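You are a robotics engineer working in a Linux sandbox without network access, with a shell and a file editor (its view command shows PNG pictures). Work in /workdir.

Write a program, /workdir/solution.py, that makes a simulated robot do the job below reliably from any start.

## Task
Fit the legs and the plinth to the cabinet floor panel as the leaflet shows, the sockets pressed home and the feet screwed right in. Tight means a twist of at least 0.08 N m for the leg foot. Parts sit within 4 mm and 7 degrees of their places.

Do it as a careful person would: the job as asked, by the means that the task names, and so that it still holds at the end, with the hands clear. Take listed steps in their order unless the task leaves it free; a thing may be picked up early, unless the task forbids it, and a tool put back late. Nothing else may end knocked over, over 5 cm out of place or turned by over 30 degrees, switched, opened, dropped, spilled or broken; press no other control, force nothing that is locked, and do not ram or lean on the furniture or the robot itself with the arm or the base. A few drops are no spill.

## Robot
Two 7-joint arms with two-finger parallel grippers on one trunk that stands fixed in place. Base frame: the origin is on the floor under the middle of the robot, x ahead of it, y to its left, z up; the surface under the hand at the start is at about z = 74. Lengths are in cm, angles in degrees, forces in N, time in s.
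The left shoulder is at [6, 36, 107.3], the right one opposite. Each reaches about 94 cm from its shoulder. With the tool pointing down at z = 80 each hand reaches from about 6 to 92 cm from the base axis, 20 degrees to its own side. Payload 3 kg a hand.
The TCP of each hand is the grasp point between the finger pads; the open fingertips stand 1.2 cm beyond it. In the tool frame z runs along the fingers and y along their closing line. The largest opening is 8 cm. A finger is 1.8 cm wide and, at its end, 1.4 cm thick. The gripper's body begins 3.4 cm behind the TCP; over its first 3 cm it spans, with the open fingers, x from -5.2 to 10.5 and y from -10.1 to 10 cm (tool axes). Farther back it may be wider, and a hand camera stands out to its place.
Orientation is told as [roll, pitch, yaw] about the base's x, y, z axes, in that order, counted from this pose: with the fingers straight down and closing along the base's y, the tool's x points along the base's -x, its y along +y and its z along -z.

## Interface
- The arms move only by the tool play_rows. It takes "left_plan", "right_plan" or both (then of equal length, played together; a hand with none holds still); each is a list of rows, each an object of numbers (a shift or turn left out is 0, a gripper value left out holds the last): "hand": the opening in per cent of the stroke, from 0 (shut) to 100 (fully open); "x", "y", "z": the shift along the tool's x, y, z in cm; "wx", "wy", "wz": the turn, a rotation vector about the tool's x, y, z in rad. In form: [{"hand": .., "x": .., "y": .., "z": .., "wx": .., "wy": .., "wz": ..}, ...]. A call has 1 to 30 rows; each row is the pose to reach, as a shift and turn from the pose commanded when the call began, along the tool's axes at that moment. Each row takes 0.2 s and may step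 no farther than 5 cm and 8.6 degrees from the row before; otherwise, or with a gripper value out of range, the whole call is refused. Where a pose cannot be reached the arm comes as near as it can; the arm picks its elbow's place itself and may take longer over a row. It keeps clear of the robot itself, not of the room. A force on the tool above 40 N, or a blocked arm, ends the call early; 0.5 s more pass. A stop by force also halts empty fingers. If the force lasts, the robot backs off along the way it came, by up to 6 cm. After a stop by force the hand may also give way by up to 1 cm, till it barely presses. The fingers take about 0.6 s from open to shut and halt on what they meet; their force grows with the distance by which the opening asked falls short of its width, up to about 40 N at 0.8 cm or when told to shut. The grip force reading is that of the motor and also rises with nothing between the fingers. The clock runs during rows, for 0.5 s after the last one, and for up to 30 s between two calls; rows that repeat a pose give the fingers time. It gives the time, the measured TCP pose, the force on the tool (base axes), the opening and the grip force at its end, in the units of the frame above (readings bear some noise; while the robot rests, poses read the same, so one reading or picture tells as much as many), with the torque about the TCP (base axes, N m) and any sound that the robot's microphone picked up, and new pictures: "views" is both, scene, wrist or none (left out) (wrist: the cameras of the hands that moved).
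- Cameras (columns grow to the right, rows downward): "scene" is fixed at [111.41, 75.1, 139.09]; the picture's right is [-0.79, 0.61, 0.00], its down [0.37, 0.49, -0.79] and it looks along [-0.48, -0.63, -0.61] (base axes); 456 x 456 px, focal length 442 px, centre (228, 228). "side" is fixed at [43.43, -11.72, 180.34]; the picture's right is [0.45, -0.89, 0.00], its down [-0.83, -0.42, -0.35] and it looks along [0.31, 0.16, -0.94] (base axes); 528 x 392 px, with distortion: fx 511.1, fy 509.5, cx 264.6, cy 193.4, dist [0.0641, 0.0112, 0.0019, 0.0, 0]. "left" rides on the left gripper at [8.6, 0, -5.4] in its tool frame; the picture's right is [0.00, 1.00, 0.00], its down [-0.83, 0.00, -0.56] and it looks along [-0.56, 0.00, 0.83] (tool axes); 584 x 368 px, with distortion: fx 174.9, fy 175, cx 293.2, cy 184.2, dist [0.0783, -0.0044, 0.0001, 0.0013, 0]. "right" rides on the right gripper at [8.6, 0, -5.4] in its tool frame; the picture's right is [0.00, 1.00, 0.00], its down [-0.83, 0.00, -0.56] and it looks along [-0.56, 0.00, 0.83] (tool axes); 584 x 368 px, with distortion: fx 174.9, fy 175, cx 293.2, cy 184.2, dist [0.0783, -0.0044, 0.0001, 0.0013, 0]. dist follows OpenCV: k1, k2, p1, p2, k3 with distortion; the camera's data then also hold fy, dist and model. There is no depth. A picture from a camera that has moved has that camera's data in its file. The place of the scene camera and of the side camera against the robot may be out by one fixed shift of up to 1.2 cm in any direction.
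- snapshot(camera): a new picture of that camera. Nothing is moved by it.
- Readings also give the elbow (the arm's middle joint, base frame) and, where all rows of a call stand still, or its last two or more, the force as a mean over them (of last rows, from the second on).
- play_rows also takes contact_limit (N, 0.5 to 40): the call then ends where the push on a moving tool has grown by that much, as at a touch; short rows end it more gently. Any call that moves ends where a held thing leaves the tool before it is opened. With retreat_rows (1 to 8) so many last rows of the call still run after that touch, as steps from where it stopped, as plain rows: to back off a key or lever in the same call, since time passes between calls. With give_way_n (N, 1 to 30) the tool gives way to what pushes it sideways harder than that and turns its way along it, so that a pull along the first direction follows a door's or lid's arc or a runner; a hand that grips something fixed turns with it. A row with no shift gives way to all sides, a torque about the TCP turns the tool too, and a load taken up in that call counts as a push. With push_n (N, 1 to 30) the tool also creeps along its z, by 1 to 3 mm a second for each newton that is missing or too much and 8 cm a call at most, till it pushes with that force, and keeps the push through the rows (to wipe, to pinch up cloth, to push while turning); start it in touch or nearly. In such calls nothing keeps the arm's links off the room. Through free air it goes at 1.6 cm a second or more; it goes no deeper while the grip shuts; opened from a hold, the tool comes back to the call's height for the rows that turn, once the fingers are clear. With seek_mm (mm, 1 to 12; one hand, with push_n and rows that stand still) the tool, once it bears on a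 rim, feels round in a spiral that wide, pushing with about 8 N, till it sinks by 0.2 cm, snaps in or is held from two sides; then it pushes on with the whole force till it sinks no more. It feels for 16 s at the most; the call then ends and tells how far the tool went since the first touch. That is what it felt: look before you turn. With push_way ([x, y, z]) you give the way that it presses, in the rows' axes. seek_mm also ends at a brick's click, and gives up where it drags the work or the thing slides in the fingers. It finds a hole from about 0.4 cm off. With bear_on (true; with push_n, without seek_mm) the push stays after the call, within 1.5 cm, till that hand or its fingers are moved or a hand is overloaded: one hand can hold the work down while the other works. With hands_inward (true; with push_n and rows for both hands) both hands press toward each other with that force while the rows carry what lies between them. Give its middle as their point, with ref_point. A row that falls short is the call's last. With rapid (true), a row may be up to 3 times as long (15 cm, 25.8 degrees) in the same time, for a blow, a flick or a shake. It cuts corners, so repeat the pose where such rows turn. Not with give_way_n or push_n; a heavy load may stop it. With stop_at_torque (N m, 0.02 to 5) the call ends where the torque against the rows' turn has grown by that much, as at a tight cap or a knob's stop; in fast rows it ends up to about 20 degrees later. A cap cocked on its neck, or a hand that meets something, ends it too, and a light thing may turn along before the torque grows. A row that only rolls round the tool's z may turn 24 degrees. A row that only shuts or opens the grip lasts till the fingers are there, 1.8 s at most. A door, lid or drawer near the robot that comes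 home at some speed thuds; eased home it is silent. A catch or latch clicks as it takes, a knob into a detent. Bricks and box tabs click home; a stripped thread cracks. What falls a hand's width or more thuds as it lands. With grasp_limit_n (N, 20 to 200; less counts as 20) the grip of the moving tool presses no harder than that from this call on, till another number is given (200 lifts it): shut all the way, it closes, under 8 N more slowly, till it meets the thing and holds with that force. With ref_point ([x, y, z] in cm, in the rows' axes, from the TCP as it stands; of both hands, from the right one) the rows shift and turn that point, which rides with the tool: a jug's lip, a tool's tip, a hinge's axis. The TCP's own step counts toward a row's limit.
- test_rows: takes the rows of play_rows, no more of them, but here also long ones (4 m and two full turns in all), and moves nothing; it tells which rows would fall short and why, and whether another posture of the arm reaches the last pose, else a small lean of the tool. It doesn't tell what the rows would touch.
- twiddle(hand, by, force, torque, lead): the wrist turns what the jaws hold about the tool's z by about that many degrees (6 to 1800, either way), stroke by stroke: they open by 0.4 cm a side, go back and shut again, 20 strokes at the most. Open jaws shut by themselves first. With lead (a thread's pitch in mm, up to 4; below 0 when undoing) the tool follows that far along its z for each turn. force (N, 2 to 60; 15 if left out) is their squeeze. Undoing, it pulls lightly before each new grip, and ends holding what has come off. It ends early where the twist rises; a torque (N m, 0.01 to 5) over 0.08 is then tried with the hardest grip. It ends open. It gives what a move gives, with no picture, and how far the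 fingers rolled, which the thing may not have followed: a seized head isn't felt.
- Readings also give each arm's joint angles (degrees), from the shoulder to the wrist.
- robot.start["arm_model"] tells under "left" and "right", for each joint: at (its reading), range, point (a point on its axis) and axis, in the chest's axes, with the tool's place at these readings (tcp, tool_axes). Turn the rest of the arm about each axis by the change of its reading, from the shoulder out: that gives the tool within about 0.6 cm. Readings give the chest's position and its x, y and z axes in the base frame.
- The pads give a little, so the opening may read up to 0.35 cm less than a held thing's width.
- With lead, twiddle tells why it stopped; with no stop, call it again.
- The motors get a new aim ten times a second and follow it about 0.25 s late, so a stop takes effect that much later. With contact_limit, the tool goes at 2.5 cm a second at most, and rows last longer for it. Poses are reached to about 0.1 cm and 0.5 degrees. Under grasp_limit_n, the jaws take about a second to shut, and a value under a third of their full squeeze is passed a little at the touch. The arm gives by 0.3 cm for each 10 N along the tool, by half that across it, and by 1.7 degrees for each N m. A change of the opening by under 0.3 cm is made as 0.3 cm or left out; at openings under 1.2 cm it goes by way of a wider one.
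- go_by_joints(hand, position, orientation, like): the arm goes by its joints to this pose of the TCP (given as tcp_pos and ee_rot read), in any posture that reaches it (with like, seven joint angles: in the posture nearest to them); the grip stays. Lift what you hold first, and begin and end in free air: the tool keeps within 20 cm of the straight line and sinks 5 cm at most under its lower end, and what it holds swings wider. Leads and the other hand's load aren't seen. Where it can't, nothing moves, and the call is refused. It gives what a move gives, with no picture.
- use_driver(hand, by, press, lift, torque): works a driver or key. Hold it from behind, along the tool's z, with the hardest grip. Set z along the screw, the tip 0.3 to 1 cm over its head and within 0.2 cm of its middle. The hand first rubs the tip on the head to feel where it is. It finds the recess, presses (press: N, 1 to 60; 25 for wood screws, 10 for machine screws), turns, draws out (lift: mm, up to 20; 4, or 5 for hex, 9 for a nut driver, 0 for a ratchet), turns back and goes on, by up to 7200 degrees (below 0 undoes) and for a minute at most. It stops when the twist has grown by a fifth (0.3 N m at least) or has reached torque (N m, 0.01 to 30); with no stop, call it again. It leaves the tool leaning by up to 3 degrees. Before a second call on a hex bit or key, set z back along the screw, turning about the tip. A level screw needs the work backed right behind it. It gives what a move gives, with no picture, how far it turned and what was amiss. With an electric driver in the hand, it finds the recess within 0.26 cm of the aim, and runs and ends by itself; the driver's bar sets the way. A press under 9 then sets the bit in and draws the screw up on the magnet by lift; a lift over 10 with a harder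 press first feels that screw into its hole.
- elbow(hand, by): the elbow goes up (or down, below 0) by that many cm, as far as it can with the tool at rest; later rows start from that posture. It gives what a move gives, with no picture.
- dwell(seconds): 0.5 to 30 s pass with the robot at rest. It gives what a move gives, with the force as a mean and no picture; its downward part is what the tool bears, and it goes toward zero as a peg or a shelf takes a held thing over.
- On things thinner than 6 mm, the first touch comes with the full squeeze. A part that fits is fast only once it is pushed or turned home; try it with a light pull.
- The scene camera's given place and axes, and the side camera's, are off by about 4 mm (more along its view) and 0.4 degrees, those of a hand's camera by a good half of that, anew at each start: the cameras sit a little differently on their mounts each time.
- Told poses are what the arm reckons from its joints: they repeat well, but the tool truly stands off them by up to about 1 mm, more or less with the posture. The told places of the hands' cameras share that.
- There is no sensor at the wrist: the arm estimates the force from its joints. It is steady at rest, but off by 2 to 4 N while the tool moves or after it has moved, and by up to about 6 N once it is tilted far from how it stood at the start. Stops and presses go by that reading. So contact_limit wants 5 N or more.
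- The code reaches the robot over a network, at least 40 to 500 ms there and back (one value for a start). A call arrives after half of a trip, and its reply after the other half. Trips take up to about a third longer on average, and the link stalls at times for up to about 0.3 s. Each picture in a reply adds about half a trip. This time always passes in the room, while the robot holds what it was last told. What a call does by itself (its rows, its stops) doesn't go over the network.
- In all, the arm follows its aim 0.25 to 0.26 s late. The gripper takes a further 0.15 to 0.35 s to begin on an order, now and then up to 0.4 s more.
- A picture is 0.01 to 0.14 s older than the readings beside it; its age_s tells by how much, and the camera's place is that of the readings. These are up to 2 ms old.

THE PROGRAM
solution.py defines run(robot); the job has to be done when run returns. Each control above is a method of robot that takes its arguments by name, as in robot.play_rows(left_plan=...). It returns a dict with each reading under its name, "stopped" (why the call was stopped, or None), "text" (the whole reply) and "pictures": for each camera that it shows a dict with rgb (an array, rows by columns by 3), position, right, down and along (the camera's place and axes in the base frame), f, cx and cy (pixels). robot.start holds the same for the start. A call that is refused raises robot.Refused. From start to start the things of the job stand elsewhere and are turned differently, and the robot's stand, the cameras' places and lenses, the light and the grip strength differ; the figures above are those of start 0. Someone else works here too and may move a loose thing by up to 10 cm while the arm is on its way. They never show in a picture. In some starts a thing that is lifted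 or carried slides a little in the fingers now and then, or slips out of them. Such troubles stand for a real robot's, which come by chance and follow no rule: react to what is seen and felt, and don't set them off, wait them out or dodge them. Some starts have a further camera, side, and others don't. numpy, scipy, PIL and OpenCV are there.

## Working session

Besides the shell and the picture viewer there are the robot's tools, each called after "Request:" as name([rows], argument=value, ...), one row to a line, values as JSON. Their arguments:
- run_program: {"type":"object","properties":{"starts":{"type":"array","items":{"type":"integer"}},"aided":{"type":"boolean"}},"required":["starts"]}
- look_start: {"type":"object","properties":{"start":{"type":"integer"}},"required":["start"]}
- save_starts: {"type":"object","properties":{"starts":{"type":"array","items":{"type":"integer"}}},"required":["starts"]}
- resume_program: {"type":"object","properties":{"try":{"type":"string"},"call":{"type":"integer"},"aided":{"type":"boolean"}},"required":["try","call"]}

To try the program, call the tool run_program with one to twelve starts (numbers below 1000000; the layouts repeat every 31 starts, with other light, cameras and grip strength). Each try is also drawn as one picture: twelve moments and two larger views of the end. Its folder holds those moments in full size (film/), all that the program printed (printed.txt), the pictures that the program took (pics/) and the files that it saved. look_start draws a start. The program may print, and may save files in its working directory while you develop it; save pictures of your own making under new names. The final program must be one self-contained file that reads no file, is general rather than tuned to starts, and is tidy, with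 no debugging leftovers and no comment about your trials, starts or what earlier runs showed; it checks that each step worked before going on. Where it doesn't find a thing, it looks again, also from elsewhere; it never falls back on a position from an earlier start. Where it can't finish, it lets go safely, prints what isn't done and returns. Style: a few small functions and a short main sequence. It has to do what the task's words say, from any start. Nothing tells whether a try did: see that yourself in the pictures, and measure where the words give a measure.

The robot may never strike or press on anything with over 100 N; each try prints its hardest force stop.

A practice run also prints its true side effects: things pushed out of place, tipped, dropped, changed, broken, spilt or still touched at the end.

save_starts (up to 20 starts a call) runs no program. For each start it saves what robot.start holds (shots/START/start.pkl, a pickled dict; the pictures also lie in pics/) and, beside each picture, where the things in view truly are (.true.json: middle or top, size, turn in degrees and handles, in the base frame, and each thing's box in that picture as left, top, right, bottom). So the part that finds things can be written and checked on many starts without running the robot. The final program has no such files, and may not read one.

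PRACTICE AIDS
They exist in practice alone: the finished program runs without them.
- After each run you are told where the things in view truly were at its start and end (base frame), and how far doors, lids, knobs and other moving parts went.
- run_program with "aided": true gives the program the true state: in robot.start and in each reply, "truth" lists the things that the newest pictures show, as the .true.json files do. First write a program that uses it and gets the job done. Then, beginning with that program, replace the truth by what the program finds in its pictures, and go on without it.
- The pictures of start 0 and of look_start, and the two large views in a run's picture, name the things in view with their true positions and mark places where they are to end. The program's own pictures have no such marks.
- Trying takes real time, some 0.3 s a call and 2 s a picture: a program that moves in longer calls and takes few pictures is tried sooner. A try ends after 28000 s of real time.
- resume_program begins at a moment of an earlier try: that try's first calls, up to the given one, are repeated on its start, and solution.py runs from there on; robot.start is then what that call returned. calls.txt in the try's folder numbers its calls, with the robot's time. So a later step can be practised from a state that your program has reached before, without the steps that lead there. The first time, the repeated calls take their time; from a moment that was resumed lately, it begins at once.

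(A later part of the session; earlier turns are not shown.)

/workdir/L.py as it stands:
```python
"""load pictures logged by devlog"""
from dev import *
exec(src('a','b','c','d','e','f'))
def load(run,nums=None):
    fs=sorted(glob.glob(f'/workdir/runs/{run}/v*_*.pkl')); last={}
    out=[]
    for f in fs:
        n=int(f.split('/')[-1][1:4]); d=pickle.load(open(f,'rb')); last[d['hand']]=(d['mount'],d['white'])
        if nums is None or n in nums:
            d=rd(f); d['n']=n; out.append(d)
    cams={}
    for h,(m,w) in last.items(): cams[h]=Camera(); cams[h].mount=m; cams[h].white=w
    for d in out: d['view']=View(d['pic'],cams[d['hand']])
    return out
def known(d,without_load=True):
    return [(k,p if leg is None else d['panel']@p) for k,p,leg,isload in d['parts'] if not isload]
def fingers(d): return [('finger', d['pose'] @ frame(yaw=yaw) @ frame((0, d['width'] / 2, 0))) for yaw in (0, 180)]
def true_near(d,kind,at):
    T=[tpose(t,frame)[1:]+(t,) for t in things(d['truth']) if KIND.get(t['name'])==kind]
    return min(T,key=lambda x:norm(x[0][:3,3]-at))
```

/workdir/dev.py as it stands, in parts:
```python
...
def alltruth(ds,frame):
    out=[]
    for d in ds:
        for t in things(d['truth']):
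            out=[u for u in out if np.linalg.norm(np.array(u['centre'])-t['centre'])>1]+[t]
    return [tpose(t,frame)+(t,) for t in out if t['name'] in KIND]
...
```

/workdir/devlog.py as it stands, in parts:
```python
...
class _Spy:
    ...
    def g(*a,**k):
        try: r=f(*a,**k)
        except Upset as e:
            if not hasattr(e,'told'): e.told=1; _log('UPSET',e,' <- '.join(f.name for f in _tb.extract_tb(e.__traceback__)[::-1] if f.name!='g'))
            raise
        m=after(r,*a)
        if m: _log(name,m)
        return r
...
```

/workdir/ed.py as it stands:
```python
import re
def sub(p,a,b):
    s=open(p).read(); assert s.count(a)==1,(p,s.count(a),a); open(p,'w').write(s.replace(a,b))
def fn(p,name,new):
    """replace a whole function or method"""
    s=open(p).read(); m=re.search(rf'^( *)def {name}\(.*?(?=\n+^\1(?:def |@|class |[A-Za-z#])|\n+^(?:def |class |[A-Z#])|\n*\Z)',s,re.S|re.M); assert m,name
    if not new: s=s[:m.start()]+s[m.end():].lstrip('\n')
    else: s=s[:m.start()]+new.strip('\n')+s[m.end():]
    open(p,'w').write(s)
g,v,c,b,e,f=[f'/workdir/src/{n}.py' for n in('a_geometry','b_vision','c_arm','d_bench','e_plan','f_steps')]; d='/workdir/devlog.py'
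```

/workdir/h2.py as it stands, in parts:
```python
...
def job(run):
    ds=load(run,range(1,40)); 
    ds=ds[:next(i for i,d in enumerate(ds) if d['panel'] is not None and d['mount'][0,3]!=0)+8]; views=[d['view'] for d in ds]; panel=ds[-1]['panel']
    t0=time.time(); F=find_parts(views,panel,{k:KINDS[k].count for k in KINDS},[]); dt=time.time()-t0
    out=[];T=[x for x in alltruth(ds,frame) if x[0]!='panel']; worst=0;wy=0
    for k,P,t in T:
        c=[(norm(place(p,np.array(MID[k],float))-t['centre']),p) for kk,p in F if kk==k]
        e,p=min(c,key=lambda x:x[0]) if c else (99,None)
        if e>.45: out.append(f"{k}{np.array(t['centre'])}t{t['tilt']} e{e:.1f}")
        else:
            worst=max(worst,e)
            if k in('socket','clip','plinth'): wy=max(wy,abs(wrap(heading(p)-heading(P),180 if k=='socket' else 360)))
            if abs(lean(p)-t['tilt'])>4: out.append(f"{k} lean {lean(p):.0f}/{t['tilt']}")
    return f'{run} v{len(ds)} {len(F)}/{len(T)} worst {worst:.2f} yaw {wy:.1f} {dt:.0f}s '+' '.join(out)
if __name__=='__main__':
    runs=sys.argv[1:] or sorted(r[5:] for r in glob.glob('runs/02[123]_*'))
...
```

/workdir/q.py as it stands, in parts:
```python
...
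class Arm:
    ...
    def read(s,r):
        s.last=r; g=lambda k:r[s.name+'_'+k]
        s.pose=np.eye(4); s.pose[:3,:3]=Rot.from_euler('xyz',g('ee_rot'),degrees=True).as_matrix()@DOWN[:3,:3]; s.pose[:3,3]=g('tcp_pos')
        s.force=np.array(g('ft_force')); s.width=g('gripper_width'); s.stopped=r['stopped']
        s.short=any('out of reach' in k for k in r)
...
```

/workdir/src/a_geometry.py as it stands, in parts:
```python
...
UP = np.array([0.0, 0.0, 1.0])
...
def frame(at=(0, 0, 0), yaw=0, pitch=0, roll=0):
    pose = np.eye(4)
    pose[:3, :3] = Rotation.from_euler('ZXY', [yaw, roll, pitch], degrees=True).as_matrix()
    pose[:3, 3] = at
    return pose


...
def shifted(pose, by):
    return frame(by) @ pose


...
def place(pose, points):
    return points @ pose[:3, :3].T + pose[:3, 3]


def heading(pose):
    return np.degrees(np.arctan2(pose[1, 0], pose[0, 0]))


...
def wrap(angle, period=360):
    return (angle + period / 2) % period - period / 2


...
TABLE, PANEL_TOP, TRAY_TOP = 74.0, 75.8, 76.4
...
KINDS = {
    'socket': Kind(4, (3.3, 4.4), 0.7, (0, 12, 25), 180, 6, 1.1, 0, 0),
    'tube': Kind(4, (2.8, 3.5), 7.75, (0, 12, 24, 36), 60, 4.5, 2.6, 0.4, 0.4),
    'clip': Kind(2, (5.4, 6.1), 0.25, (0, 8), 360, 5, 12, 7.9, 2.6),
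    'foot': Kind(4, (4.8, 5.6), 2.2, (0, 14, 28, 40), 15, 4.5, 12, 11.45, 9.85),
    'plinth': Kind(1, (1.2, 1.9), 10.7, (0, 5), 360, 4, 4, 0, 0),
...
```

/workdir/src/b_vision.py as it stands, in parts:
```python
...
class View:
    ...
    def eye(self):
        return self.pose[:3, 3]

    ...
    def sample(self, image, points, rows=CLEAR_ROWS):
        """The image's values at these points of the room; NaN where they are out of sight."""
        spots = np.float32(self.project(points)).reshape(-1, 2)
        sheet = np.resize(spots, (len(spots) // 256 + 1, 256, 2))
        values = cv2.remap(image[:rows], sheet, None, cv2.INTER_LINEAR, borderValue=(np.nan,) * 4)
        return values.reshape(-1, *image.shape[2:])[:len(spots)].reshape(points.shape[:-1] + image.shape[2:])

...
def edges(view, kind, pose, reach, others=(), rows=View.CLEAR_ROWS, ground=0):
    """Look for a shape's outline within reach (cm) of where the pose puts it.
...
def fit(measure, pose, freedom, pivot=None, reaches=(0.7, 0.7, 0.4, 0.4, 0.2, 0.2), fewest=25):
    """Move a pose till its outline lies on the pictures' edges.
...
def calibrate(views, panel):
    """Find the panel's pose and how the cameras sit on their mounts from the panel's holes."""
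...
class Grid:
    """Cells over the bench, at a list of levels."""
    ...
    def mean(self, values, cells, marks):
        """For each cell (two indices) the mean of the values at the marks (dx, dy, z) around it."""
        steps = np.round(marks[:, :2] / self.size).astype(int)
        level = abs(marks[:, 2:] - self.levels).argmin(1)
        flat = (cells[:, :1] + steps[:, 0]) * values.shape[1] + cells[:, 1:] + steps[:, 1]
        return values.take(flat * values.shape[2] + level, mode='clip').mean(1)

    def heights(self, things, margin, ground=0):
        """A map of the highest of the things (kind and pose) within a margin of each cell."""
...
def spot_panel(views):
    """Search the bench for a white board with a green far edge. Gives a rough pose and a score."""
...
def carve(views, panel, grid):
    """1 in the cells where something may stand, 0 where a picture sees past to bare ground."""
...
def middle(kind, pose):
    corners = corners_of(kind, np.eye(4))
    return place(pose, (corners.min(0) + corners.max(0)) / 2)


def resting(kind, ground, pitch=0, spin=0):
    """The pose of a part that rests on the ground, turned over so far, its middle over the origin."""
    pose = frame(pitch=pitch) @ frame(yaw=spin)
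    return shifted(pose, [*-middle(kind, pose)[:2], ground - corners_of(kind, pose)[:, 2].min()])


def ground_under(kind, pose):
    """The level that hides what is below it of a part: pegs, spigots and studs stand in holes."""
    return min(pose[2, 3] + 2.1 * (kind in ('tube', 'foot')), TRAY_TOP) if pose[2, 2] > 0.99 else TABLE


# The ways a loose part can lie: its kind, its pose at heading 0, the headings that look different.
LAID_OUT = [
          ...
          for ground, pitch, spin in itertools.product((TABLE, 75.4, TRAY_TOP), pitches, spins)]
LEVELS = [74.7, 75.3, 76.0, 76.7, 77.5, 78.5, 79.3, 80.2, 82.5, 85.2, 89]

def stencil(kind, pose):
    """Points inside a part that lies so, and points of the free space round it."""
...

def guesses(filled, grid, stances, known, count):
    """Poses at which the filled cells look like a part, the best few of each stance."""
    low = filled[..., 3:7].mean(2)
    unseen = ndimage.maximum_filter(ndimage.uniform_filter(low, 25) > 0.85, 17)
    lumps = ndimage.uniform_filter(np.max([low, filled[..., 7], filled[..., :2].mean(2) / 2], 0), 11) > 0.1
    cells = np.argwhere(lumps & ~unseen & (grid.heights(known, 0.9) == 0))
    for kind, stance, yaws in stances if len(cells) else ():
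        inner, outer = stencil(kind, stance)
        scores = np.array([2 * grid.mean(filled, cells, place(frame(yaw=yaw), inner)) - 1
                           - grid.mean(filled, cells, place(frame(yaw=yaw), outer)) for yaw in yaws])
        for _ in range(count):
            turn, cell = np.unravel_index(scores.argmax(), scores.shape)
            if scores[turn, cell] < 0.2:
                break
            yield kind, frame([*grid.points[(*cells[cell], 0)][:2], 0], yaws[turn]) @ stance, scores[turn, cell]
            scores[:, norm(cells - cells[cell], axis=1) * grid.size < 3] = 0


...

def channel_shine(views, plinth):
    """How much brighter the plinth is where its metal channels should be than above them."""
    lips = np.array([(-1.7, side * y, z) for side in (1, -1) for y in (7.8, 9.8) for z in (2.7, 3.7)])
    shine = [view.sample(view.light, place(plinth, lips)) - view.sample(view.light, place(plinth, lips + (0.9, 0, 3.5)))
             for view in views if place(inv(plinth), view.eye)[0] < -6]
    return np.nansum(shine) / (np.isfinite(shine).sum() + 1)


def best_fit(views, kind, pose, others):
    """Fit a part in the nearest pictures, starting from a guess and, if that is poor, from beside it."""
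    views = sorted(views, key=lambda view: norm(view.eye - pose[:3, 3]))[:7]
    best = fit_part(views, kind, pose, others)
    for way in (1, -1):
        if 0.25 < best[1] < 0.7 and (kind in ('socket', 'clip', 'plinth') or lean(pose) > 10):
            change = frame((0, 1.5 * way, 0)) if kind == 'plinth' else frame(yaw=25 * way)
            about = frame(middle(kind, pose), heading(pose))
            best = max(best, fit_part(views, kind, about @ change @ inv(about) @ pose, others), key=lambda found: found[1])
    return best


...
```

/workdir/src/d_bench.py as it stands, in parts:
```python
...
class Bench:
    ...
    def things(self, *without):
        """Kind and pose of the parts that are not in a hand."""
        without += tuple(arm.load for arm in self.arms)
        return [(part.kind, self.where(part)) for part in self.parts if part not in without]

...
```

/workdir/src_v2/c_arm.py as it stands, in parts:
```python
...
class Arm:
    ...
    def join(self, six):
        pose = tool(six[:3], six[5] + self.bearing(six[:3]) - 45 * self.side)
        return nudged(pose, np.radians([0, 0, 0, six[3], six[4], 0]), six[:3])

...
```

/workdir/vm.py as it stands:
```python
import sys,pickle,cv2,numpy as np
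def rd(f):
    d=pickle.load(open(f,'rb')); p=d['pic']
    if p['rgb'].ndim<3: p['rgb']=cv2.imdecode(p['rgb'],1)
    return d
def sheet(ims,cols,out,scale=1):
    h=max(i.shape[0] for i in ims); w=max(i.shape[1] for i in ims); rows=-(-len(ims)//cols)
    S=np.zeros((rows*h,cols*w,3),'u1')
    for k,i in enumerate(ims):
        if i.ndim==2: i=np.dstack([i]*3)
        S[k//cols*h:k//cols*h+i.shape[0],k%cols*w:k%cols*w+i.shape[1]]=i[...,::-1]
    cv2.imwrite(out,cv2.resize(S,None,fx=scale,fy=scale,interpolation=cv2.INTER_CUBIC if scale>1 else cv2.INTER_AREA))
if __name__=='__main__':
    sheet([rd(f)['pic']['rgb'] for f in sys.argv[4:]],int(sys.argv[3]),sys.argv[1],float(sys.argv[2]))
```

View /workdir/o.png

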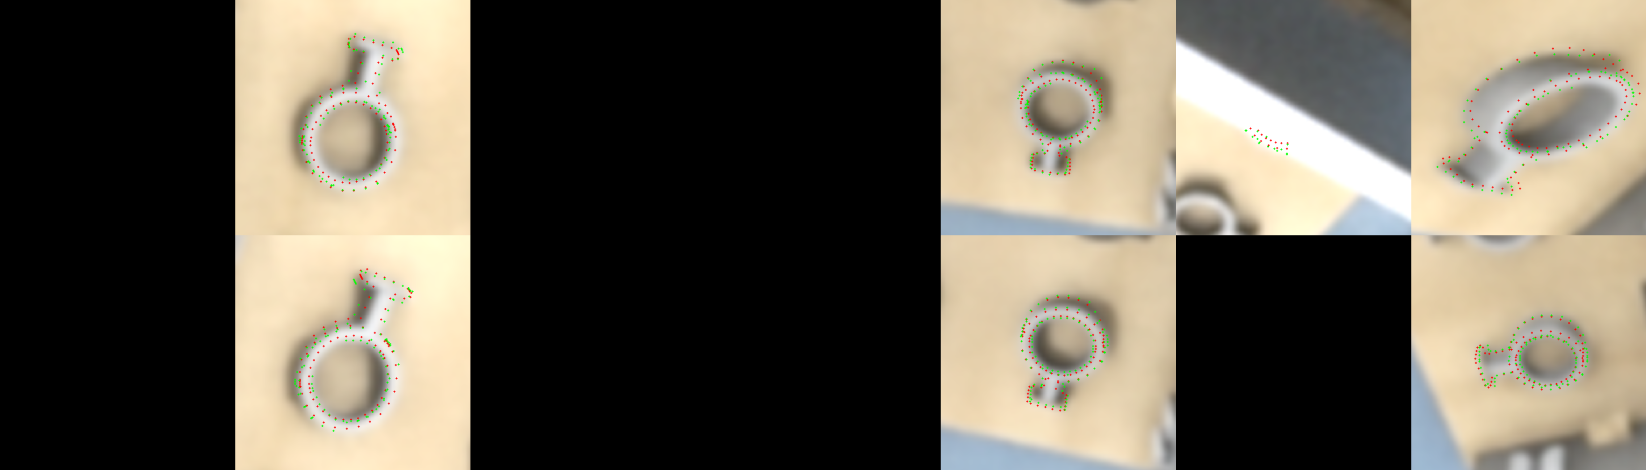

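```bash
cd /workdir && python3 - <<'E'
from ed import *
s=open(v).read()
i=s.index('def guesses(')
shine=s[s.index('def channel_shine('):s.index('def best_fit(')]
s=s[:i]+'''def guesses(filled, grid, stances, known):
    """Score, kind, pose and freedom where the filled cells look like a part, the best few of each stance."""
    low = filled[..., 3:7].mean(2)
    unseen = ndimage.maximum_filter(ndimage.uniform_filter(low, 25) > 0.85, 17)
    lumps = ndimage.uniform_filter(np.max([low, filled[..., 7], filled[..., :2].mean(2) / 2], 0), 11) > 0.1
    cells = np.argwhere(lumps & ~unseen & (grid.heights(known, 0.9) == 0))
    for kind, stance, yaws, freedom in stances if len(cells) else ():
        inner, outer = stencil(kind, stance)
        scores = np.array([2 * grid.mean(filled, cells, place(frame(yaw=yaw), inner)) - 1
                           - grid.mean(filled, cells, place(frame(yaw=yaw), outer)) for yaw in yaws])
        for _ in range(7):
            turn, cell = np.unravel_index(scores.argmax(), scores.shape)
            if scores[turn, cell] < 0.2:
                break
            spot = frame([*grid.points[(*cells[cell], 0)][:2], 0], yaws[turn])
            yield scores[turn, cell], kind, spot @ stance, freedom
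            scores[:, norm(cells - cells[cell], axis=1) * grid.size < 3] = 0


def fit_part(views, kind, pose, others, freedom):
    """Refine a part's pose in the nearest pictures that show it. Gives the pose and its quality."""
    centre = middle(kind, pose)
    views = sorted(views, key=lambda view: (np.isnan(view.sample(view.light, centre)), norm(view.eye - centre)))[:6]

    def measure(at, reach):
        return [edges(view, kind, at, reach, others, ground=ground_under(kind, at)) for view in views]
    if kind == 'plinth':
        pose = fit(measure, pose, freedom, reaches=(1.5, 1.5, 1, 1))[0]
        pose = max((pose, pose @ frame(yaw=180)), key=lambda at: channel_shine(views, at))
    return fit(measure, pose, freedom, frame(centre))


'''+shine+'''def best_fit(views, kind, pose, others, freedom):
    """Fit a part and, while the fit is not good, try again from beside it."""
    best = fit_part(views, kind, pose, others, freedom)
    turns = [frame(yaw=yaw) for yaw in (13, -13, 26, -26)]
    shifts = [frame(0.4 * way * axis) for axis in np.eye(3)[:2] for way in (1, -1)]
    for change in [frame(way * np.eye(3)[1]) for way in (1.5, -1.5)] if kind == 'plinth' else turns + shifts:
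        if 0.2 < best[1] < 0.85:
            best = max(best, fit_part(views, kind, best[0] @ change, others, freedom), key=lambda found: found[1])
    return best


def find_parts(views, panel, stances, known):
    """Find the parts, as kind and pose, that are lacking among the known ones."""
    grid = Grid(0.3, LEVELS)
    filled, found = carve(views, panel, grid), []

    def lacking(kind):
        return sum(other[0] == kind for other in known + found) < KINDS[kind].count

    def apart(kind, pose):
        return all(norm((middle(kind, pose) - middle(*other[:2]))[:2]) > 3 for other in known + found)
    for _ in range(2):
        others = [thing[:2] for thing in known + found]
        likely = guesses(filled, grid, [stance for stance in stances if lacking(stance[0])], others)
        tried = [(score, kind, *fit_part(views, kind, pose, others, freedom), freedom)
                 for score, kind, pose, freedom in sorted(likely, key=lambda guess: -guess[0])[:40]]
        for _, kind, pose, quality, freedom in sorted(tried, key=lambda guess: -guess[3] - guess[0] / 2):
            if quality > 0.5 and lacking(kind) and apart(kind, pose):
                found.append((kind, pose, freedom))
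    return [(kind, best_fit(views, kind, pose, known + [other[:2] for other in found if other[1] is not pose], freedom)[0])
            for kind, pose, freedom in found]
'''
a=s.index('# The ways a loose'); b=s.index('LEVELS = ')
s=s[:a]+'''# The ways a loose part can lie: its kind, its pose at heading 0, the headings that look different,
# and how far it may be off that pose.
LEVEL, ANYHOW = (1, 1, 0.2, 0.3, 0.3, 15), (1, 1, 1, 20, 20, 20)
LAID_OUT = [
    ('socket', frame(TRAY_TOP * UP), range(0, 180, 15), LEVEL),
    ('tube', frame((TRAY_TOP - 2.1) * UP), [0], LEVEL),
    ('foot', frame((TRAY_TOP - 2.1) * UP), [0], LEVEL),
    ('foot', resting('foot', TABLE, 55), range(0, 360, 20), LEVEL),
    ('clip', resting('clip', TRAY_TOP), range(0, 360, 15), LEVEL),
    ('plinth', frame(TRAY_TOP * UP), range(0, 180, 3), LEVEL),
]
FALLEN = [(kind, resting(kind, ground, pitch, spin), range(0, 360, step), ANYHOW)
          for kind, pitches, spins, step in (('socket', (5, 30, 55, 85, 115, 150, 175), (0, 45, 90, 135), 30),
                                             ('tube', (0, 20, 70, 90, 110), [0], 10),
                                             ('foot', (0, 30, 55, 90, 125, 150, 180), [0], 30),
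                                             ('clip', (0, 30), (0, 90, 180, 270), 20))
          for ground, pitch, spin in itertools.product((TABLE, 75.4, TRAY_TOP), pitches, spins)]
'''+s[b:]
open(v,'w').write(s)
E
sed -i 's/find_parts(views,panel,{k:KINDS\[k\].count for k in KINDS},\[\])/find_parts(views,panel,LAID_OUT,[])/' h2.py
export OMP_NUM_THREADS=1 OPENBLAS_NUM_THREADS=1; time python3 h2.py; head -c 600 runs/023_start1023/truth.txt; python3 -c "
from L import *
d=load('023_start1023',[44])[0]; print(things(d['truth'])[0])"
```

```text
021_start10 v17 15/15 worst 0.31 yaw 1.5 13s 
021_start12 v17 15/15 worst 0.26 yaw 1.7 11s 
021_start13 v17 15/15 worst 0.28 yaw 2.0 12s 
021_start14 v17 15/15 worst 0.25 yaw 0.7 13s 
021_start16 v17 15/15 worst 0.18 yaw 2.7 13s 
021_start17 v17 15/15 worst 0.31 yaw 1.4 12s foot lean 0/5
021_start19 v17 14/15 worst 0.28 yaw 1.1 12s socket[64.1 36.2 77.1]t0 e8.0
021_start2 v17 15/15 worst 0.21 yaw 0.8 13s 
021_start3 v17 15/15 worst 0.19 yaw 1.3 12s 
021_start5 v17 15/15 worst 0.21 yaw 1.3 11s 
021_start7 v17 15/15 worst 0.18 yaw 1.0 14s 
021_start9 v17 15/15 worst 0.33 yaw 0.8 16s 
022_start1012 v17 14/15 worst 0.30 yaw 2.2 17s socket[65.5 33.2 77.1]t0 e8.2
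022_start1013 v17 15/15 worst 0.21 yaw 1.8 15s 
022_start1014 v17 14/15 worst 0.36 yaw 3.7 14s socket[59.9 33.  77.1]t0 e7.9
022_start1015 v17 15/15 worst 0.20 yaw 0.2 13s 
022_start1016 v17 14/15 worst 0.27 yaw 0.8 20s socket[70.8 39.1 77.1]t0 e8.2
022_start1018 v17 15/15 worst 0.34 yaw 2.0 14s 
022_start1019 v17 15/15 worst 0.17 yaw 0.3 13s 
022_start1020 v17 13/15 worst 0.22 yaw 0.5 14s socket[62.1 31.6 77.1]t0 e9.2 socket[70.  30.4 77.1]t0 e9.1
022_start1021 v17 15/15 worst 0.38 yaw 1.6 20s 
022_start1022 v17 15/15 worst 0.36 yaw 1.4 26s foot[ 64.4 -33.4  75.8]t5 e0.5
023_start1023 v17 15/15 worst 0.26 yaw 1.3 16s 
023_start1024 v17 14/15 worst 0.26 yaw 1.1 16s socket[63.4 35.1 77.1]t0 e8.1
023_start1025 v17 15/15 worst 0.39 yaw 0.6 20s 
023_start1026 v17 15/15 worst 0.12 yaw 1.9 14s 
023_start1027 v17 13/15 worst 0.44 yaw 2.2 22s socket[62.9 37.4 77.1]t0 e8.3 foot[ 56.3 -11.8  75.8]t55 e0.6 socket[71.9 29.4 77.1]t0 e7.8
023_start1028 v17 15/15 worst 0.37 yaw 1.8 23s 
023_start1030 v17 15/15 worst 0.17 yaw 0.7 14s 
1 2.4 [('panel', [69.9, 10.8, 74.9], -86.0, 0), ('tube', [86.5, -13.9, 80.2], -100.0, 0), ('tube', [85.4, -19.8, 80.2], -100.0, 0), ('tube', [84.3, -25.7, 80.2], -100.0, 0), ('tube', [83.2, -31.6, 80.2], -100.0, 0), ('clip', [81.3, 44.1, 77.1], -80.0, 0), ('clip', [82.9, 35.3, 77.1], -80.0, 0), ('plinth', [72.7, 49.7, 83.6], 10.0, 0), ('socket', [64.7, 41.1, 77.1], -80.0, 0), ('foot', [67.5, -14.5, 76.1], -100.0, 0), ('socket', [66.3, 32.2, 77.1], -80.0, 0), ('foot', [68.9, -35.0, 75.8], -85.0, 55), ('socket', [72.5, 42.5, 77.1], -80.0, 0), ('foot', [76.4, -16.1, 76.1], -100.0, 0), ('socket', {'name': 'cabinet floor panel', 'centre': [69.9, 10.8, 74.9], 'size': [26.4, 29.2, 1.8], 'yaw': -86.0, 'tilt': 0, 'foot_top_z': [74.0, 75.8]}
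real	3m53.376s
user	7m11.981s
sys	0m19.286s
```

```bash
cd /workdir && cat > h3.py <<'E'
from L import *
for run in sys.argv[1:]:
    ds=load(run,range(1,40)); ds=ds[:next(i for i,d in enumerate(ds) if d['panel'] is not None and d['mount'][0,3]!=0)+8]
    views=[d['view'] for d in ds]; panel=ds[-1]['panel']
    grid=Grid(.3,LEVELS); f=carve(views,panel,grid)
    G=sorted(guesses(f,grid,LAID_OUT,[]),key=lambda g:-g[0]); print(run,len(G))
    for k,T,t in alltruth(ds,frame):
        if k!='socket': continue
        print(t['centre'],[(i,kk,round(float(s),2),round(fit_part(views,kk,p,[],fr)[1].item(),2)) for i,(s,kk,p,fr) in enumerate(G) if norm((middle(kk,p)-middle(k,T))[:2])<3],'true',fit_part(views,k,T,[],LEVEL)[1].round(2))
    print([(kk,round(float(s),2),middle(kk,p).round(0)[:2].tolist()) for s,kk,p,fr in G if kk=='socket'])
E
python3 h3.py 022_start1020 021_start19
```

```text
022_start1020 42
[63.5, 40.5, 77.1] [(11, 'socket', 0.73, 0.77), (16, 'foot', 0.64, 0.31), (20, 'clip', 0.59, 0.29)] true 0.77
[62.1, 31.6, 77.1] [(10, 'socket', 0.74, 0.4), (19, 'foot', 0.63, 0.33), (27, 'clip', 0.52, 0.32)] true 0.97
[71.4, 39.2, 77.1] [(9, 'socket', 0.76, 0.8), (14, 'foot', 0.67, 0.34), (21, 'clip', 0.57, 0.3), (28, 'foot', 0.51, 0.29)] true 0.81
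[70.0, 30.4, 77.1] [(12, 'socket', 0.73, 0.37), (22, 'foot', 0.56, 0.34), (38, 'foot', 0.41, 0.32)] true 0.97
[('socket', 0.76, [71.0, 39.0]), ('socket', 0.74, [62.0, 32.0]), ('socket', 0.73, [64.0, 40.0]), ('socket', 0.73, [70.0, 30.0]), ('socket', 0.66, [73.0, -24.0]), ('socket', 0.53, [65.0, -14.0]), ('socket', 0.53, [73.0, -15.0])]
021_start19 42
[65.6, 45.0, 77.1] [(11, 'socket', 0.75, 0.9), (13, 'foot', 0.72, 0.31), (24, 'clip', 0.56, 0.28), (32, 'foot', 0.49, 0.34)] true 0.89
[64.1, 36.2, 77.1] [(9, 'socket', 0.78, 0.48), (18, 'foot', 0.68, 0.26), (23, 'clip', 0.56, 0.26), (39, 'foot', 0.39, 0.29)] true 0.97
[73.5, 43.6, 77.1] [(12, 'socket', 0.74, 0.86), (16, 'foot', 0.7, 0.29), (25, 'clip', 0.55, 0.3), (30, 'foot', 0.5, 0.23)] true 0.88
[72.0, 34.8, 77.1] [(8, 'socket', 0.8, 0.98), (19, 'foot', 0.65, 0.35), (20, 'clip', 0.64, 0.29), (37, 'foot', 0.42, 0.3)] true 0.97
[('socket', 0.8, [72.0, 35.0]), ('socket', 0.78, [64.0, 36.0]), ('socket', 0.75, [66.0, 45.0]), ('socket', 0.74, [73.0, 44.0]), ('socket', 0.68, [66.0, -27.0]), ('socket', 0.6, [65.0, -16.0]), ('socket', 0.59, [74.0, -16.0])]
```

```bash
cd /workdir && cat > h3.py <<'E'
from L import *
for run in sys.argv[1:]:
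    ds=load(run,range(1,40)); ds=ds[:next(i for i,d in enumerate(ds) if d['panel'] is not None and d['mount'][0,3]!=0)+8]
    views=[d['view'] for d in ds]; panel=ds[-1]['panel']
    grid=Grid(.3,LEVELS); f=carve(views,panel,grid)
    G=sorted(guesses(f,grid,LAID_OUT[:1],[]),key=lambda g:-g[0]); print(run,len(G))
    for k,T,t in alltruth(ds,frame):
        if k!='socket': continue
        print(t['centre'],[(round(float(s),2),round(wrap(heading(p)-heading(T),180)),(p-T)[:2,3],round(fit_part(views,kk,p,[],fr)[1].item(),2),round(best_fit(views,kk,p,[],fr)[1].item(),2)) for i,(s,kk,p,fr) in enumerate(G) if norm((middle(kk,p)-middle(k,T))[:2])<3])
i,o=stencil(*LAID_OUT[0][:2]); print(np.unique(i[:,2],return_counts=True),np.unique(o[:,2],return_counts=True))
E
python3 h3.py 022_start1020 021_start19 023_start1027
```

```text
022_start1020 7
[63.5, 40.5, 77.1] [(0.73, 9, array([ 0.4, -0.1]), 0.77, 0.79)]
[62.1, 31.6, 77.1] [(0.74, 39, array([0.3, 0.1]), 0.4, 0.95)]
[71.4, 39.2, 77.1] [(0.76, 9, array([-0., -0.]), 0.8, 0.81)]
[70.0, 30.4, 77.1] [(0.73, 39, array([0.2, 0.1]), 0.37, 0.97)]
021_start19 7
[65.6, 45.0, 77.1] [(0.75, -5, array([0.1, 0.5]), 0.9, 0.9)]
[64.1, 36.2, 77.1] [(0.78, 25, array([0.1, 0.3]), 0.48, 0.98)]
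[73.5, 43.6, 77.1] [(0.74, 10, array([-0. ,  0.1]), 0.86, 0.86)]
[72.0, 34.8, 77.1] [(0.8, -5, array([-0. ,  0.2]), 0.98, 0.98)]
023_start1027 7
[62.9, 37.4, 77.1] [(0.65, 23, array([0.4, 0.6]), 0.4, 0.67)]
[63.9, 28.5, 77.1] [(0.72, -7, array([0.3, 0.5]), 0.8, 0.82)]
[70.8, 38.3, 77.1] [(0.79, -7, array([ 0.3, -0. ]), 0.6, 0.62)]
[71.9, 29.4, 77.1] [(0.62, 23, array([0.1, 0.2]), 0.5, 0.81)]
(array([76.7, 77.5, 78.5]), array([50, 25, 26])) (array([76.7, 77.5, 78.5]), array([41, 33, 27]))
```

```bash
cd /workdir && python3 - <<'E'
from ed import *
sub(v,"""    for _ in range(2):
        others = [thing""","""    for refine in (fit_part, best_fit):
        others = [thing""")
sub(v,"(score, kind, *fit_part(views, kind, pose, others, freedom), freedom)","(score, kind, *refine(views, kind, pose, others, freedom), freedom)")
E
cat > h5.py <<'E'
"""fallen detection harness: each dropped part is searched for with all others known"""
from L import *
import multiprocessing as mp
def job(run):
    d0=load(run,range(1,18)); A0=alltruth(d0,frame)
    ds=load(run)[-12:]; views=[d['view'] for d in ds]; panel=ds[-1]['panel']
    A=[x for x in alltruth(ds,frame) if x[0]!='panel']
    still=[(k,T) for k,T,t in A if any(norm(np.subtract(t['centre'],u['centre']))<.2 and t['tilt']<1 for _,_,u in A0)]
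    moved=[x for x in A if not any(x[1] is T for _,T in still)]
    t0=time.time(); F=[]
    for k in ('tube','socket','foot','clip'):
        F+=find_parts(views,panel,[s for s in LAID_OUT+FALLEN if s[0]==k],still+F)
    dt=time.time()-t0; out=[]
    for k,P,t in moved:
        c=[(norm(middle(k,p)-t['centre']),p) for kk,p in F if kk==k]
        e,p=min(c,key=lambda x:x[0]) if c else (99,np.eye(4))
        q=fit_part(views,k,p,still+[x for x in F if x[1] is not p],LEVEL)[1] if c else 0
        out.append(f"{k[0]}{t['tilt']}/{np.degrees(np.arccos(p[2,2])):.0f} e{e:.1f} q{q:.2f}")
    pickle.dump((still,F),open(f'/tmp/{run}.pkl','wb'))
    return f'{run} {dt:.0f}s n{len(F)}/{len(moved)} '+' | '.join(out)
if __name__=='__main__':
    runs=sys.argv[1:] or sorted(r[5:] for r in glob.glob('runs/023_*'))
    with mp.Pool(2) as p:
        for r in p.imap(job,runs): print(r,flush=True)
E
export OMP_NUM_THREADS=1 OPENBLAS_NUM_THREADS=1; time python3 h5.py
```

```text
023_start1023 146s n6/9 t0/1 e0.1 q0.85 | t75/108 e0.1 q0.79 | c0/0 e99.0 q0.00 | p90/0 e99.0 q0.00 | f63/63 e0.1 q0.85 | s53/54 e0.2 q0.81 | f55/54 e0.1 q0.77 | s31/28 e0.2 q0.87 | f180/63 e92.6 q0.85
023_start1024 58s n7/7 t90/93 e0.2 q0.70 | t90/89 e0.2 q0.86 | f128/129 e0.1 q0.73 | s0/0 e0.2 q0.85 | f54/55 e0.2 q0.72 | s37/38 e0.2 q0.78 | f54/55 e0.3 q0.63
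023_start1025 111s n9/9 t19/19 e0.3 q0.66 | t90/19 e28.0 q0.66 | t90/90 e0.1 q0.83 | t90/91 e0.1 q0.73 | f54/56 e0.0 q0.73 | s114/114 e0.3 q0.80 | f54/56 e0.2 q0.77 | s0/2 e0.4 q0.88 | f55/55 e0.2 q0.75
023_start1026 64s n7/7 t66/65 e0.1 q0.85 | t89/89 e0.1 q0.94 | f54/55 e0.2 q0.65 | s23/25 e0.1 q0.88 | f154/150 e0.1 q0.89 | s0/2 e0.1 q0.90 | f1/3 e0.1 q0.92
023_start1027 177s n6/7 t0/1 e0.4 q0.79 | f55/55 e0.6 q0.73 | s124/32 e38.3 q0.52 | f0/55 e7.9 q0.73 | f180/5 e2.1 q0.72 | s6/32 e35.6 q0.52 | f2/5 e19.7 q0.72
023_start1028 188s n5/7 t95/94 e0.2 q0.77 | t90/94 e84.7 q0.77 | c180/0 e99.0 q0.00 | f180/14 e7.3 q0.56 | s0/0 e0.2 q0.87 | f152/14 e1.4 q0.56 | s114/0 e23.6 q0.87
023_start1030 134s n7/7 t90/90 e0.2 q0.89 | t0/0 e0.1 q0.89 | f54/56 e0.1 q0.87 | s31/152 e1.2 q0.59 | f67/66 e0.2 q0.74 | s114/15 e0.6 q0.54 | f55/54 e0.2 q0.83
real	8m8.906s
user	14m40.541s
sys	0m1.968s
```

```bash
cd /workdir && head -20 runs/023_start1027/log.txt | cut -c1-220; python3 vm.py o2.png .6 5 runs/023_start1027/v00[1-9]* runs/023_start1027/v01[0-6]*
```

```text
2s #1 travel right [ 56. -53. 104.] [-8.3, -1.5, -10.5, 125.1, -0.3, 56.3, -18.8]
26s #14 travel left [ 56.  69. 104.] [-38.1, 10.5, 5.0, 109.8, -1.1, 59.7, -32.9]
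42s #23 find_panel err[-0.03 -0.03 -0.  ] yaw-1.2 lean0.0/0
50s #25 travel right [ 56. -53. 104.] [-36.3, -1.5, 17.5, 124.9, 0.2, 56.5, -19.0]
72s #36 travel left [ 56.  69. 104.] [-42.6, 10.4, 9.8, 109.9, -2.4, 60.0, -31.4]
111s #47 travel right [ 56. -53. 104.] [-56.6, -1.6, 37.6, 124.8, 1.1, 56.6, -19.4]
134s #58 travel left [ 56.  69. 104.] [-37.9, 10.4, 4.7, 109.8, -0.8, 59.9, -33.0]
167s #69 travel right [ 56. -53. 104.] [-54.8, -1.8, 35.7, 125.2, 1.6, 56.2, -20.0]
189s #80 travel left [ 56.  69. 104.] [-41.1, 10.5, 8.1, 110.0, -1.4, 59.7, -32.3]
204s #89 survey v33 missing [] foot[ 73.1 -15.5  76.6] foot[ 55.5 -11.6  76.1]L55 tube[ 83.  -23.5  81.6] plinth[71.5 45.4 80.9] socket[72.1 29.5 77. ] socket[64.3 28.8 76.9] socket[71.  38.5 77. ] foot[ 64.2 -25.2  76.6
223s #91 travel right [ 56. -53. 104.] [-49.9, -1.7, 31.0, 125.1, 0.8, 56.3, -19.1]
229s #95 sight v34 moved 0.11 err[0.07 0.15 0.01] yaw-1.1 lean0.0/0
232s #97 sight v35 moved 0.10 err[0.16 0.18 0.01] yaw-1.2 lean0.0/0
238s #100     grip {} [72.1, 29.61, 78.22] F [-0.3, -0.2, 0.5] w 3.6  
242s #103 drop socket 1 4 [67.05 22.77 84.75]
246s #106 sight v36 moved 0.23 err[ 0.15  0.17 -0.04] yaw-1.2 lean0.0/0
249s #108 sight v37 moved 0.11 err[ 0.22  0.09 -0.04] yaw-1.2 lean0.0/0
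255s #111     grip {} [64.16, 28.54, 78.41] F [0.2, 0.4, -1.0] w 4.16  
260s #114 drop socket 1 8 [67.89 20.98 84.98]
266s #116 travel left [ 56.  69. 104.] [-24.9, 10.3, -9.0, 109.7, 2.0, 60.4, -34.9]
```

View /workdir/o2.png

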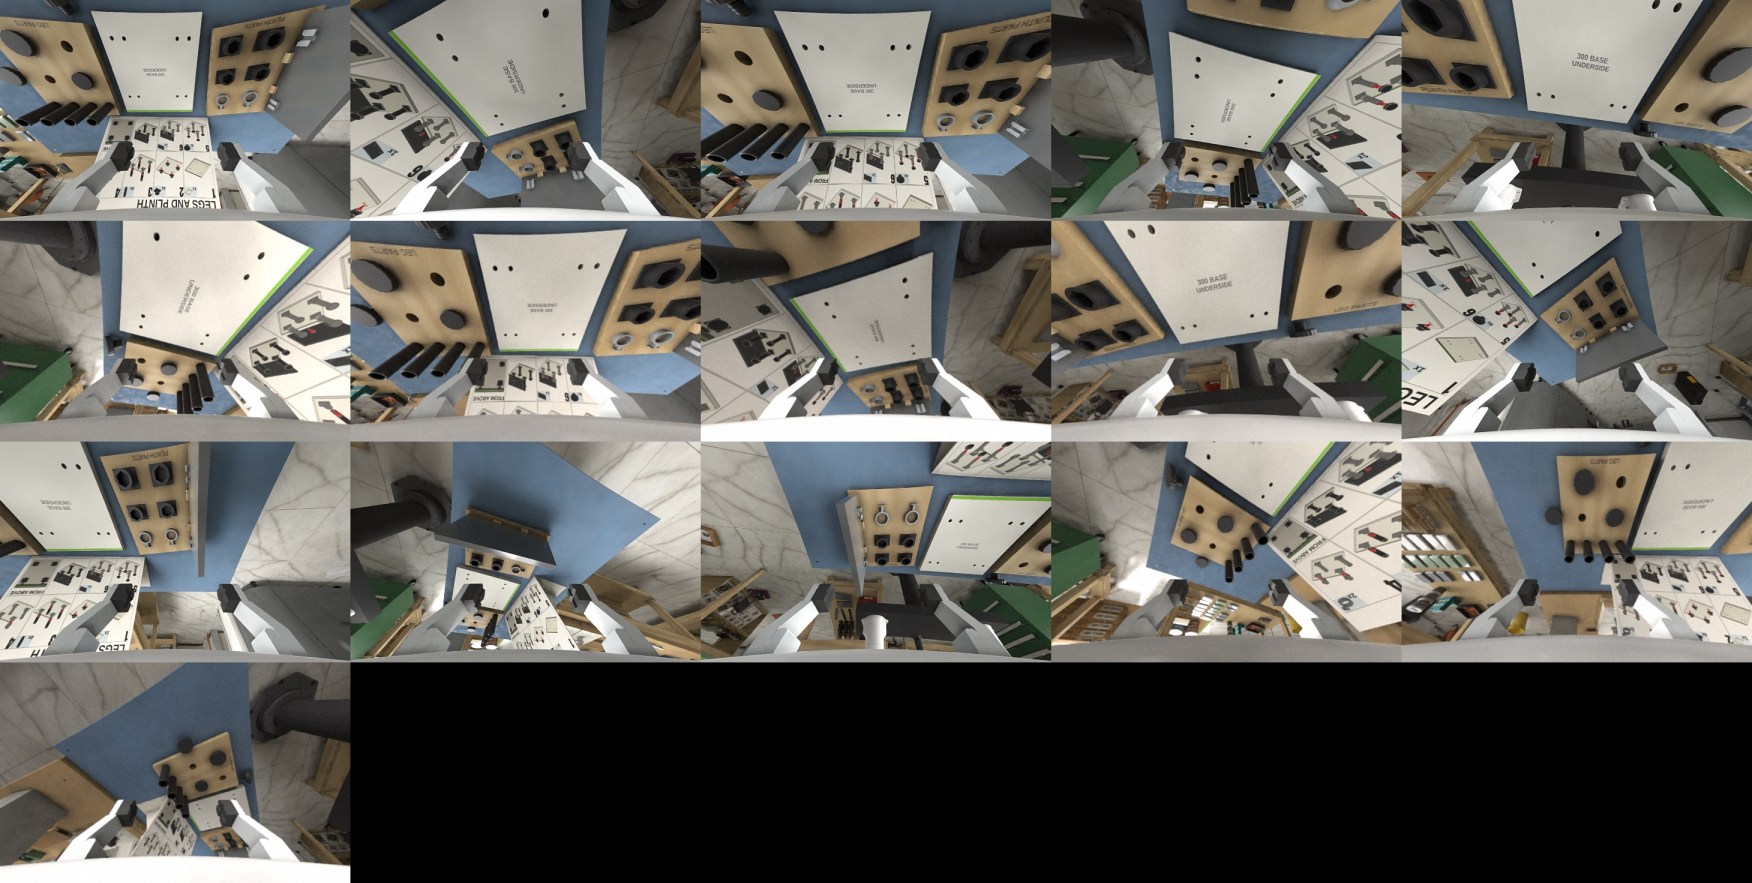

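```bash
cd /workdir && cat > h6.py <<'E'
"""calibration with 9 or 17 views"""
from L import *
import multiprocessing as mp
def job(run):
    ds=load(run,range(1,18)); views=[d['view'] for d in ds]; A=alltruth(ds,frame)
    P=[T for k,T,t in A if k=='panel'][0]; out=[]
    O=[(k,T) for k,T,t in A if k!='panel' and t['tilt']==0]
    for n in (9,17):
        for c in {v.camera for v in views}: c.mount=np.eye(4)
        p,q=calibrate(views[:n],spot_panel(views[:9])[0])
        E=[];Q=[]
        for k,T in O:
            if k in('socket','foot'):
                r,qq=fit_part(views,k,T,[o for o in O if o[1] is not T],LEVEL); E.append(norm((r-T)[:2,3])); Q.append(qq)
        out.append([wrap(heading(p)-heading(P)),np.mean(E),np.max(E),np.mean(Q),q])
    return run,np.array(out)
if __name__=='__main__':
    runs=sorted(r[5:] for r in glob.glob('runs/02[123]_*'))
    with mp.Pool(2) as p: R=p.map(job,runs)
    for r,o in R: print(r[4:],o[0],o[1]) if o[0,2]>.25 or o[1,2]>.2 else 0
    a=np.array([o for r,o in R]); print(np.sqrt((a**2).mean(0)))
E
export OMP_NUM_THREADS=1 OPENBLAS_NUM_THREADS=1; time python3 h6.py
```

```text
start13 [-0.59  0.15  0.24  0.93  0.97] [-0.38  0.14  0.21  0.96  0.95]
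start17 [0.89 0.18 0.26 0.87 1.  ] [0.55 0.11 0.14 0.97 0.99]
start19 [0.02 0.18 0.28 0.97 0.99] [0.28 0.15 0.25 0.99 0.99]
start9 [-0.03  0.18  0.25  0.93  1.  ] [0.33 0.12 0.18 0.98 1.  ]
start1012 [-0.96  0.17  0.31  0.86  0.98] [-0.55  0.11  0.21  0.96  0.99]
start1018 [0.08 0.17 0.31 0.93 0.99] [0.32 0.16 0.29 0.98 0.99]
start1021 [0.2  0.13 0.27 0.87 0.92] [-0.03  0.11  0.24  0.9   0.9 ]
start1022 [-0.65  0.23  0.35  0.74  0.9 ] [-0.16  0.14  0.21  0.9   0.88]
start1027 [-1.16  0.29  0.39  0.71  0.94] [-0.59  0.2   0.25  0.88  0.9 ]
start1028 [1.01 0.2  0.31 0.83 0.99] [0.54 0.13 0.23 0.95 0.99]
[[0.5  0.15 0.23 0.91 0.97]
 [0.33 0.11 0.18 0.96 0.97]]
real	0m45.177s
user	1m20.343s
sys	0m1.180s
```

```bash
cd /workdir && cat > h7.py <<'E'
from L import *
import multiprocessing as mp
def prep(run):
    d0=load(run,range(1,18)); A0=alltruth(d0,frame); v0=[d['view'] for d in d0]
    for c in {v.camera for v in v0}: c.mount=np.eye(4)
    calibrate(v0,spot_panel(v0[:9])[0]); M={d['hand']:d['view'].camera.mount for d in d0}
    ds=load(run)[-12:]; views=[d['view'] for d in ds]; panel=ds[-1]['panel']
    for d in ds: d['view'].camera.mount=M[d['hand']]
    A=[x for x in alltruth(ds,frame) if x[0]!='panel']
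    still=[(k,T) for k,T,t in A if any(norm(np.subtract(t['centre'],u['centre']))<.2 and t['tilt']<1 for _,_,u in A0)]
    moved=[x for x in A if not any(x[1] is T for _,T in still)]
    return views,panel,still,moved
def job(a):
    run,kind,tilt=a; views,panel,still,moved=prep(run)
    t=[t for k,P,t in moved if k==kind and t['tilt']==tilt][0]; R=[]; t0=time.time()
    for r in Rotation.random(150,random_state=1):
        p=np.eye(4); p[:3,:3]=r.as_matrix(); p=shifted(p,t['centre']-middle(kind,p))
        p,q=fit_part(views,kind,p,still,ANYHOW); R.append((q,np.degrees(np.arccos(p[2,2])),norm(middle(kind,p)-t['centre'])))
    R=np.array(sorted(R)[::-1]); good=(abs(R[:,1]-tilt)<8)&(R[:,0]>R[0,0]-.08)
    return f"{a} {t['centre']} {time.time()-t0:.0f}s best {R[0]} hits {good.sum()} bestwrong {R[abs(R[:,1]-tilt)>15][0]}"
if __name__=='__main__':
    J=[('023_start1023','foot',180),('023_start1023','tube',75),('023_start1027','socket',124),('023_start1027','socket',6),('023_start1027','foot',180),('023_start1028','foot',180),('023_start1028','foot',152),('023_start1028','socket',114),('023_start1030','socket',31),('023_start1030','socket',114),('023_start1028','clip',180),('023_start1023','clip',0)]
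    with mp.Pool(2) as p:
        for r in p.imap(job,J): print(r,flush=True)
E
export OMP_NUM_THREADS=1 OPENBLAS_NUM_THREADS=1; time python3 h7.py
```

```text
('023_start1023', 'foot', 180) [23.1, 13.3, 1.7] 6s best [  0.   169.63   0.  ] hits 0 bestwrong [  0.   162.55   0.  ]
('023_start1023', 'tube', 75) [83.3, -7.2, 76.8] 9s best [ 0.81 75.3   0.09] hits 3 bestwrong [  0.78 108.66   0.04]
('023_start1027', 'socket', 124) [76.3, 22.6, 76.5] 12s best [ 0.46 30.74  0.24] hits 2 bestwrong [ 0.46 30.74  0.24]
('023_start1027', 'socket', 6) [65.5, 22.2, 77.4] 12s best [0.65 7.38 0.19] hits 1 bestwrong [  0.54 168.35   0.43]
('023_start1027', 'foot', 180) [77.3, -15.3, 78.1] 8s best [  0.97 176.94   0.04] hits 2 bestwrong [  0.83 163.55   0.29]
('023_start1028', 'foot', 180) [64.1, 5.9, 77.5] 8s best [  0.96 175.52   0.15] hits 4 bestwrong [  0.86 163.22   0.37]
('023_start1028', 'foot', 152) [67.6, -1.0, 76.8] 8s best [  0.63 154.56   0.11] hits 8 bestwrong [0.49 9.35 0.93]
('023_start1028', 'socket', 114) [66.2, 30.1, 76.4] 11s best [  0.47 151.85   0.19] hits 2 bestwrong [  0.47 151.85   0.19]
('023_start1030', 'socket', 31) [61.0, 25.3, 75.8] 12s best [ 0.51 31.89  0.24] hits 3 bestwrong [  0.44 148.18   0.35]
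('023_start1030', 'socket', 114) [76.3, 24.4, 76.4] 12s best [ 0.47 35.42  0.19] hits 0 bestwrong [ 0.47 35.42  0.19]
('023_start1028', 'clip', 180) [81.6, 16.5, 76.5] 12s best [ 0.56 25.94  0.49] hits 0 bestwrong [ 0.56 25.94  0.49]
('023_start1023', 'clip', 0) [63.3, 12.6, 76.5] 11s best [  0.56 165.35   0.34] hits 0 bestwrong [  0.56 165.35   0.34]
real	1m11.031s
user	2m15.894s
sys	0m1.552s
```

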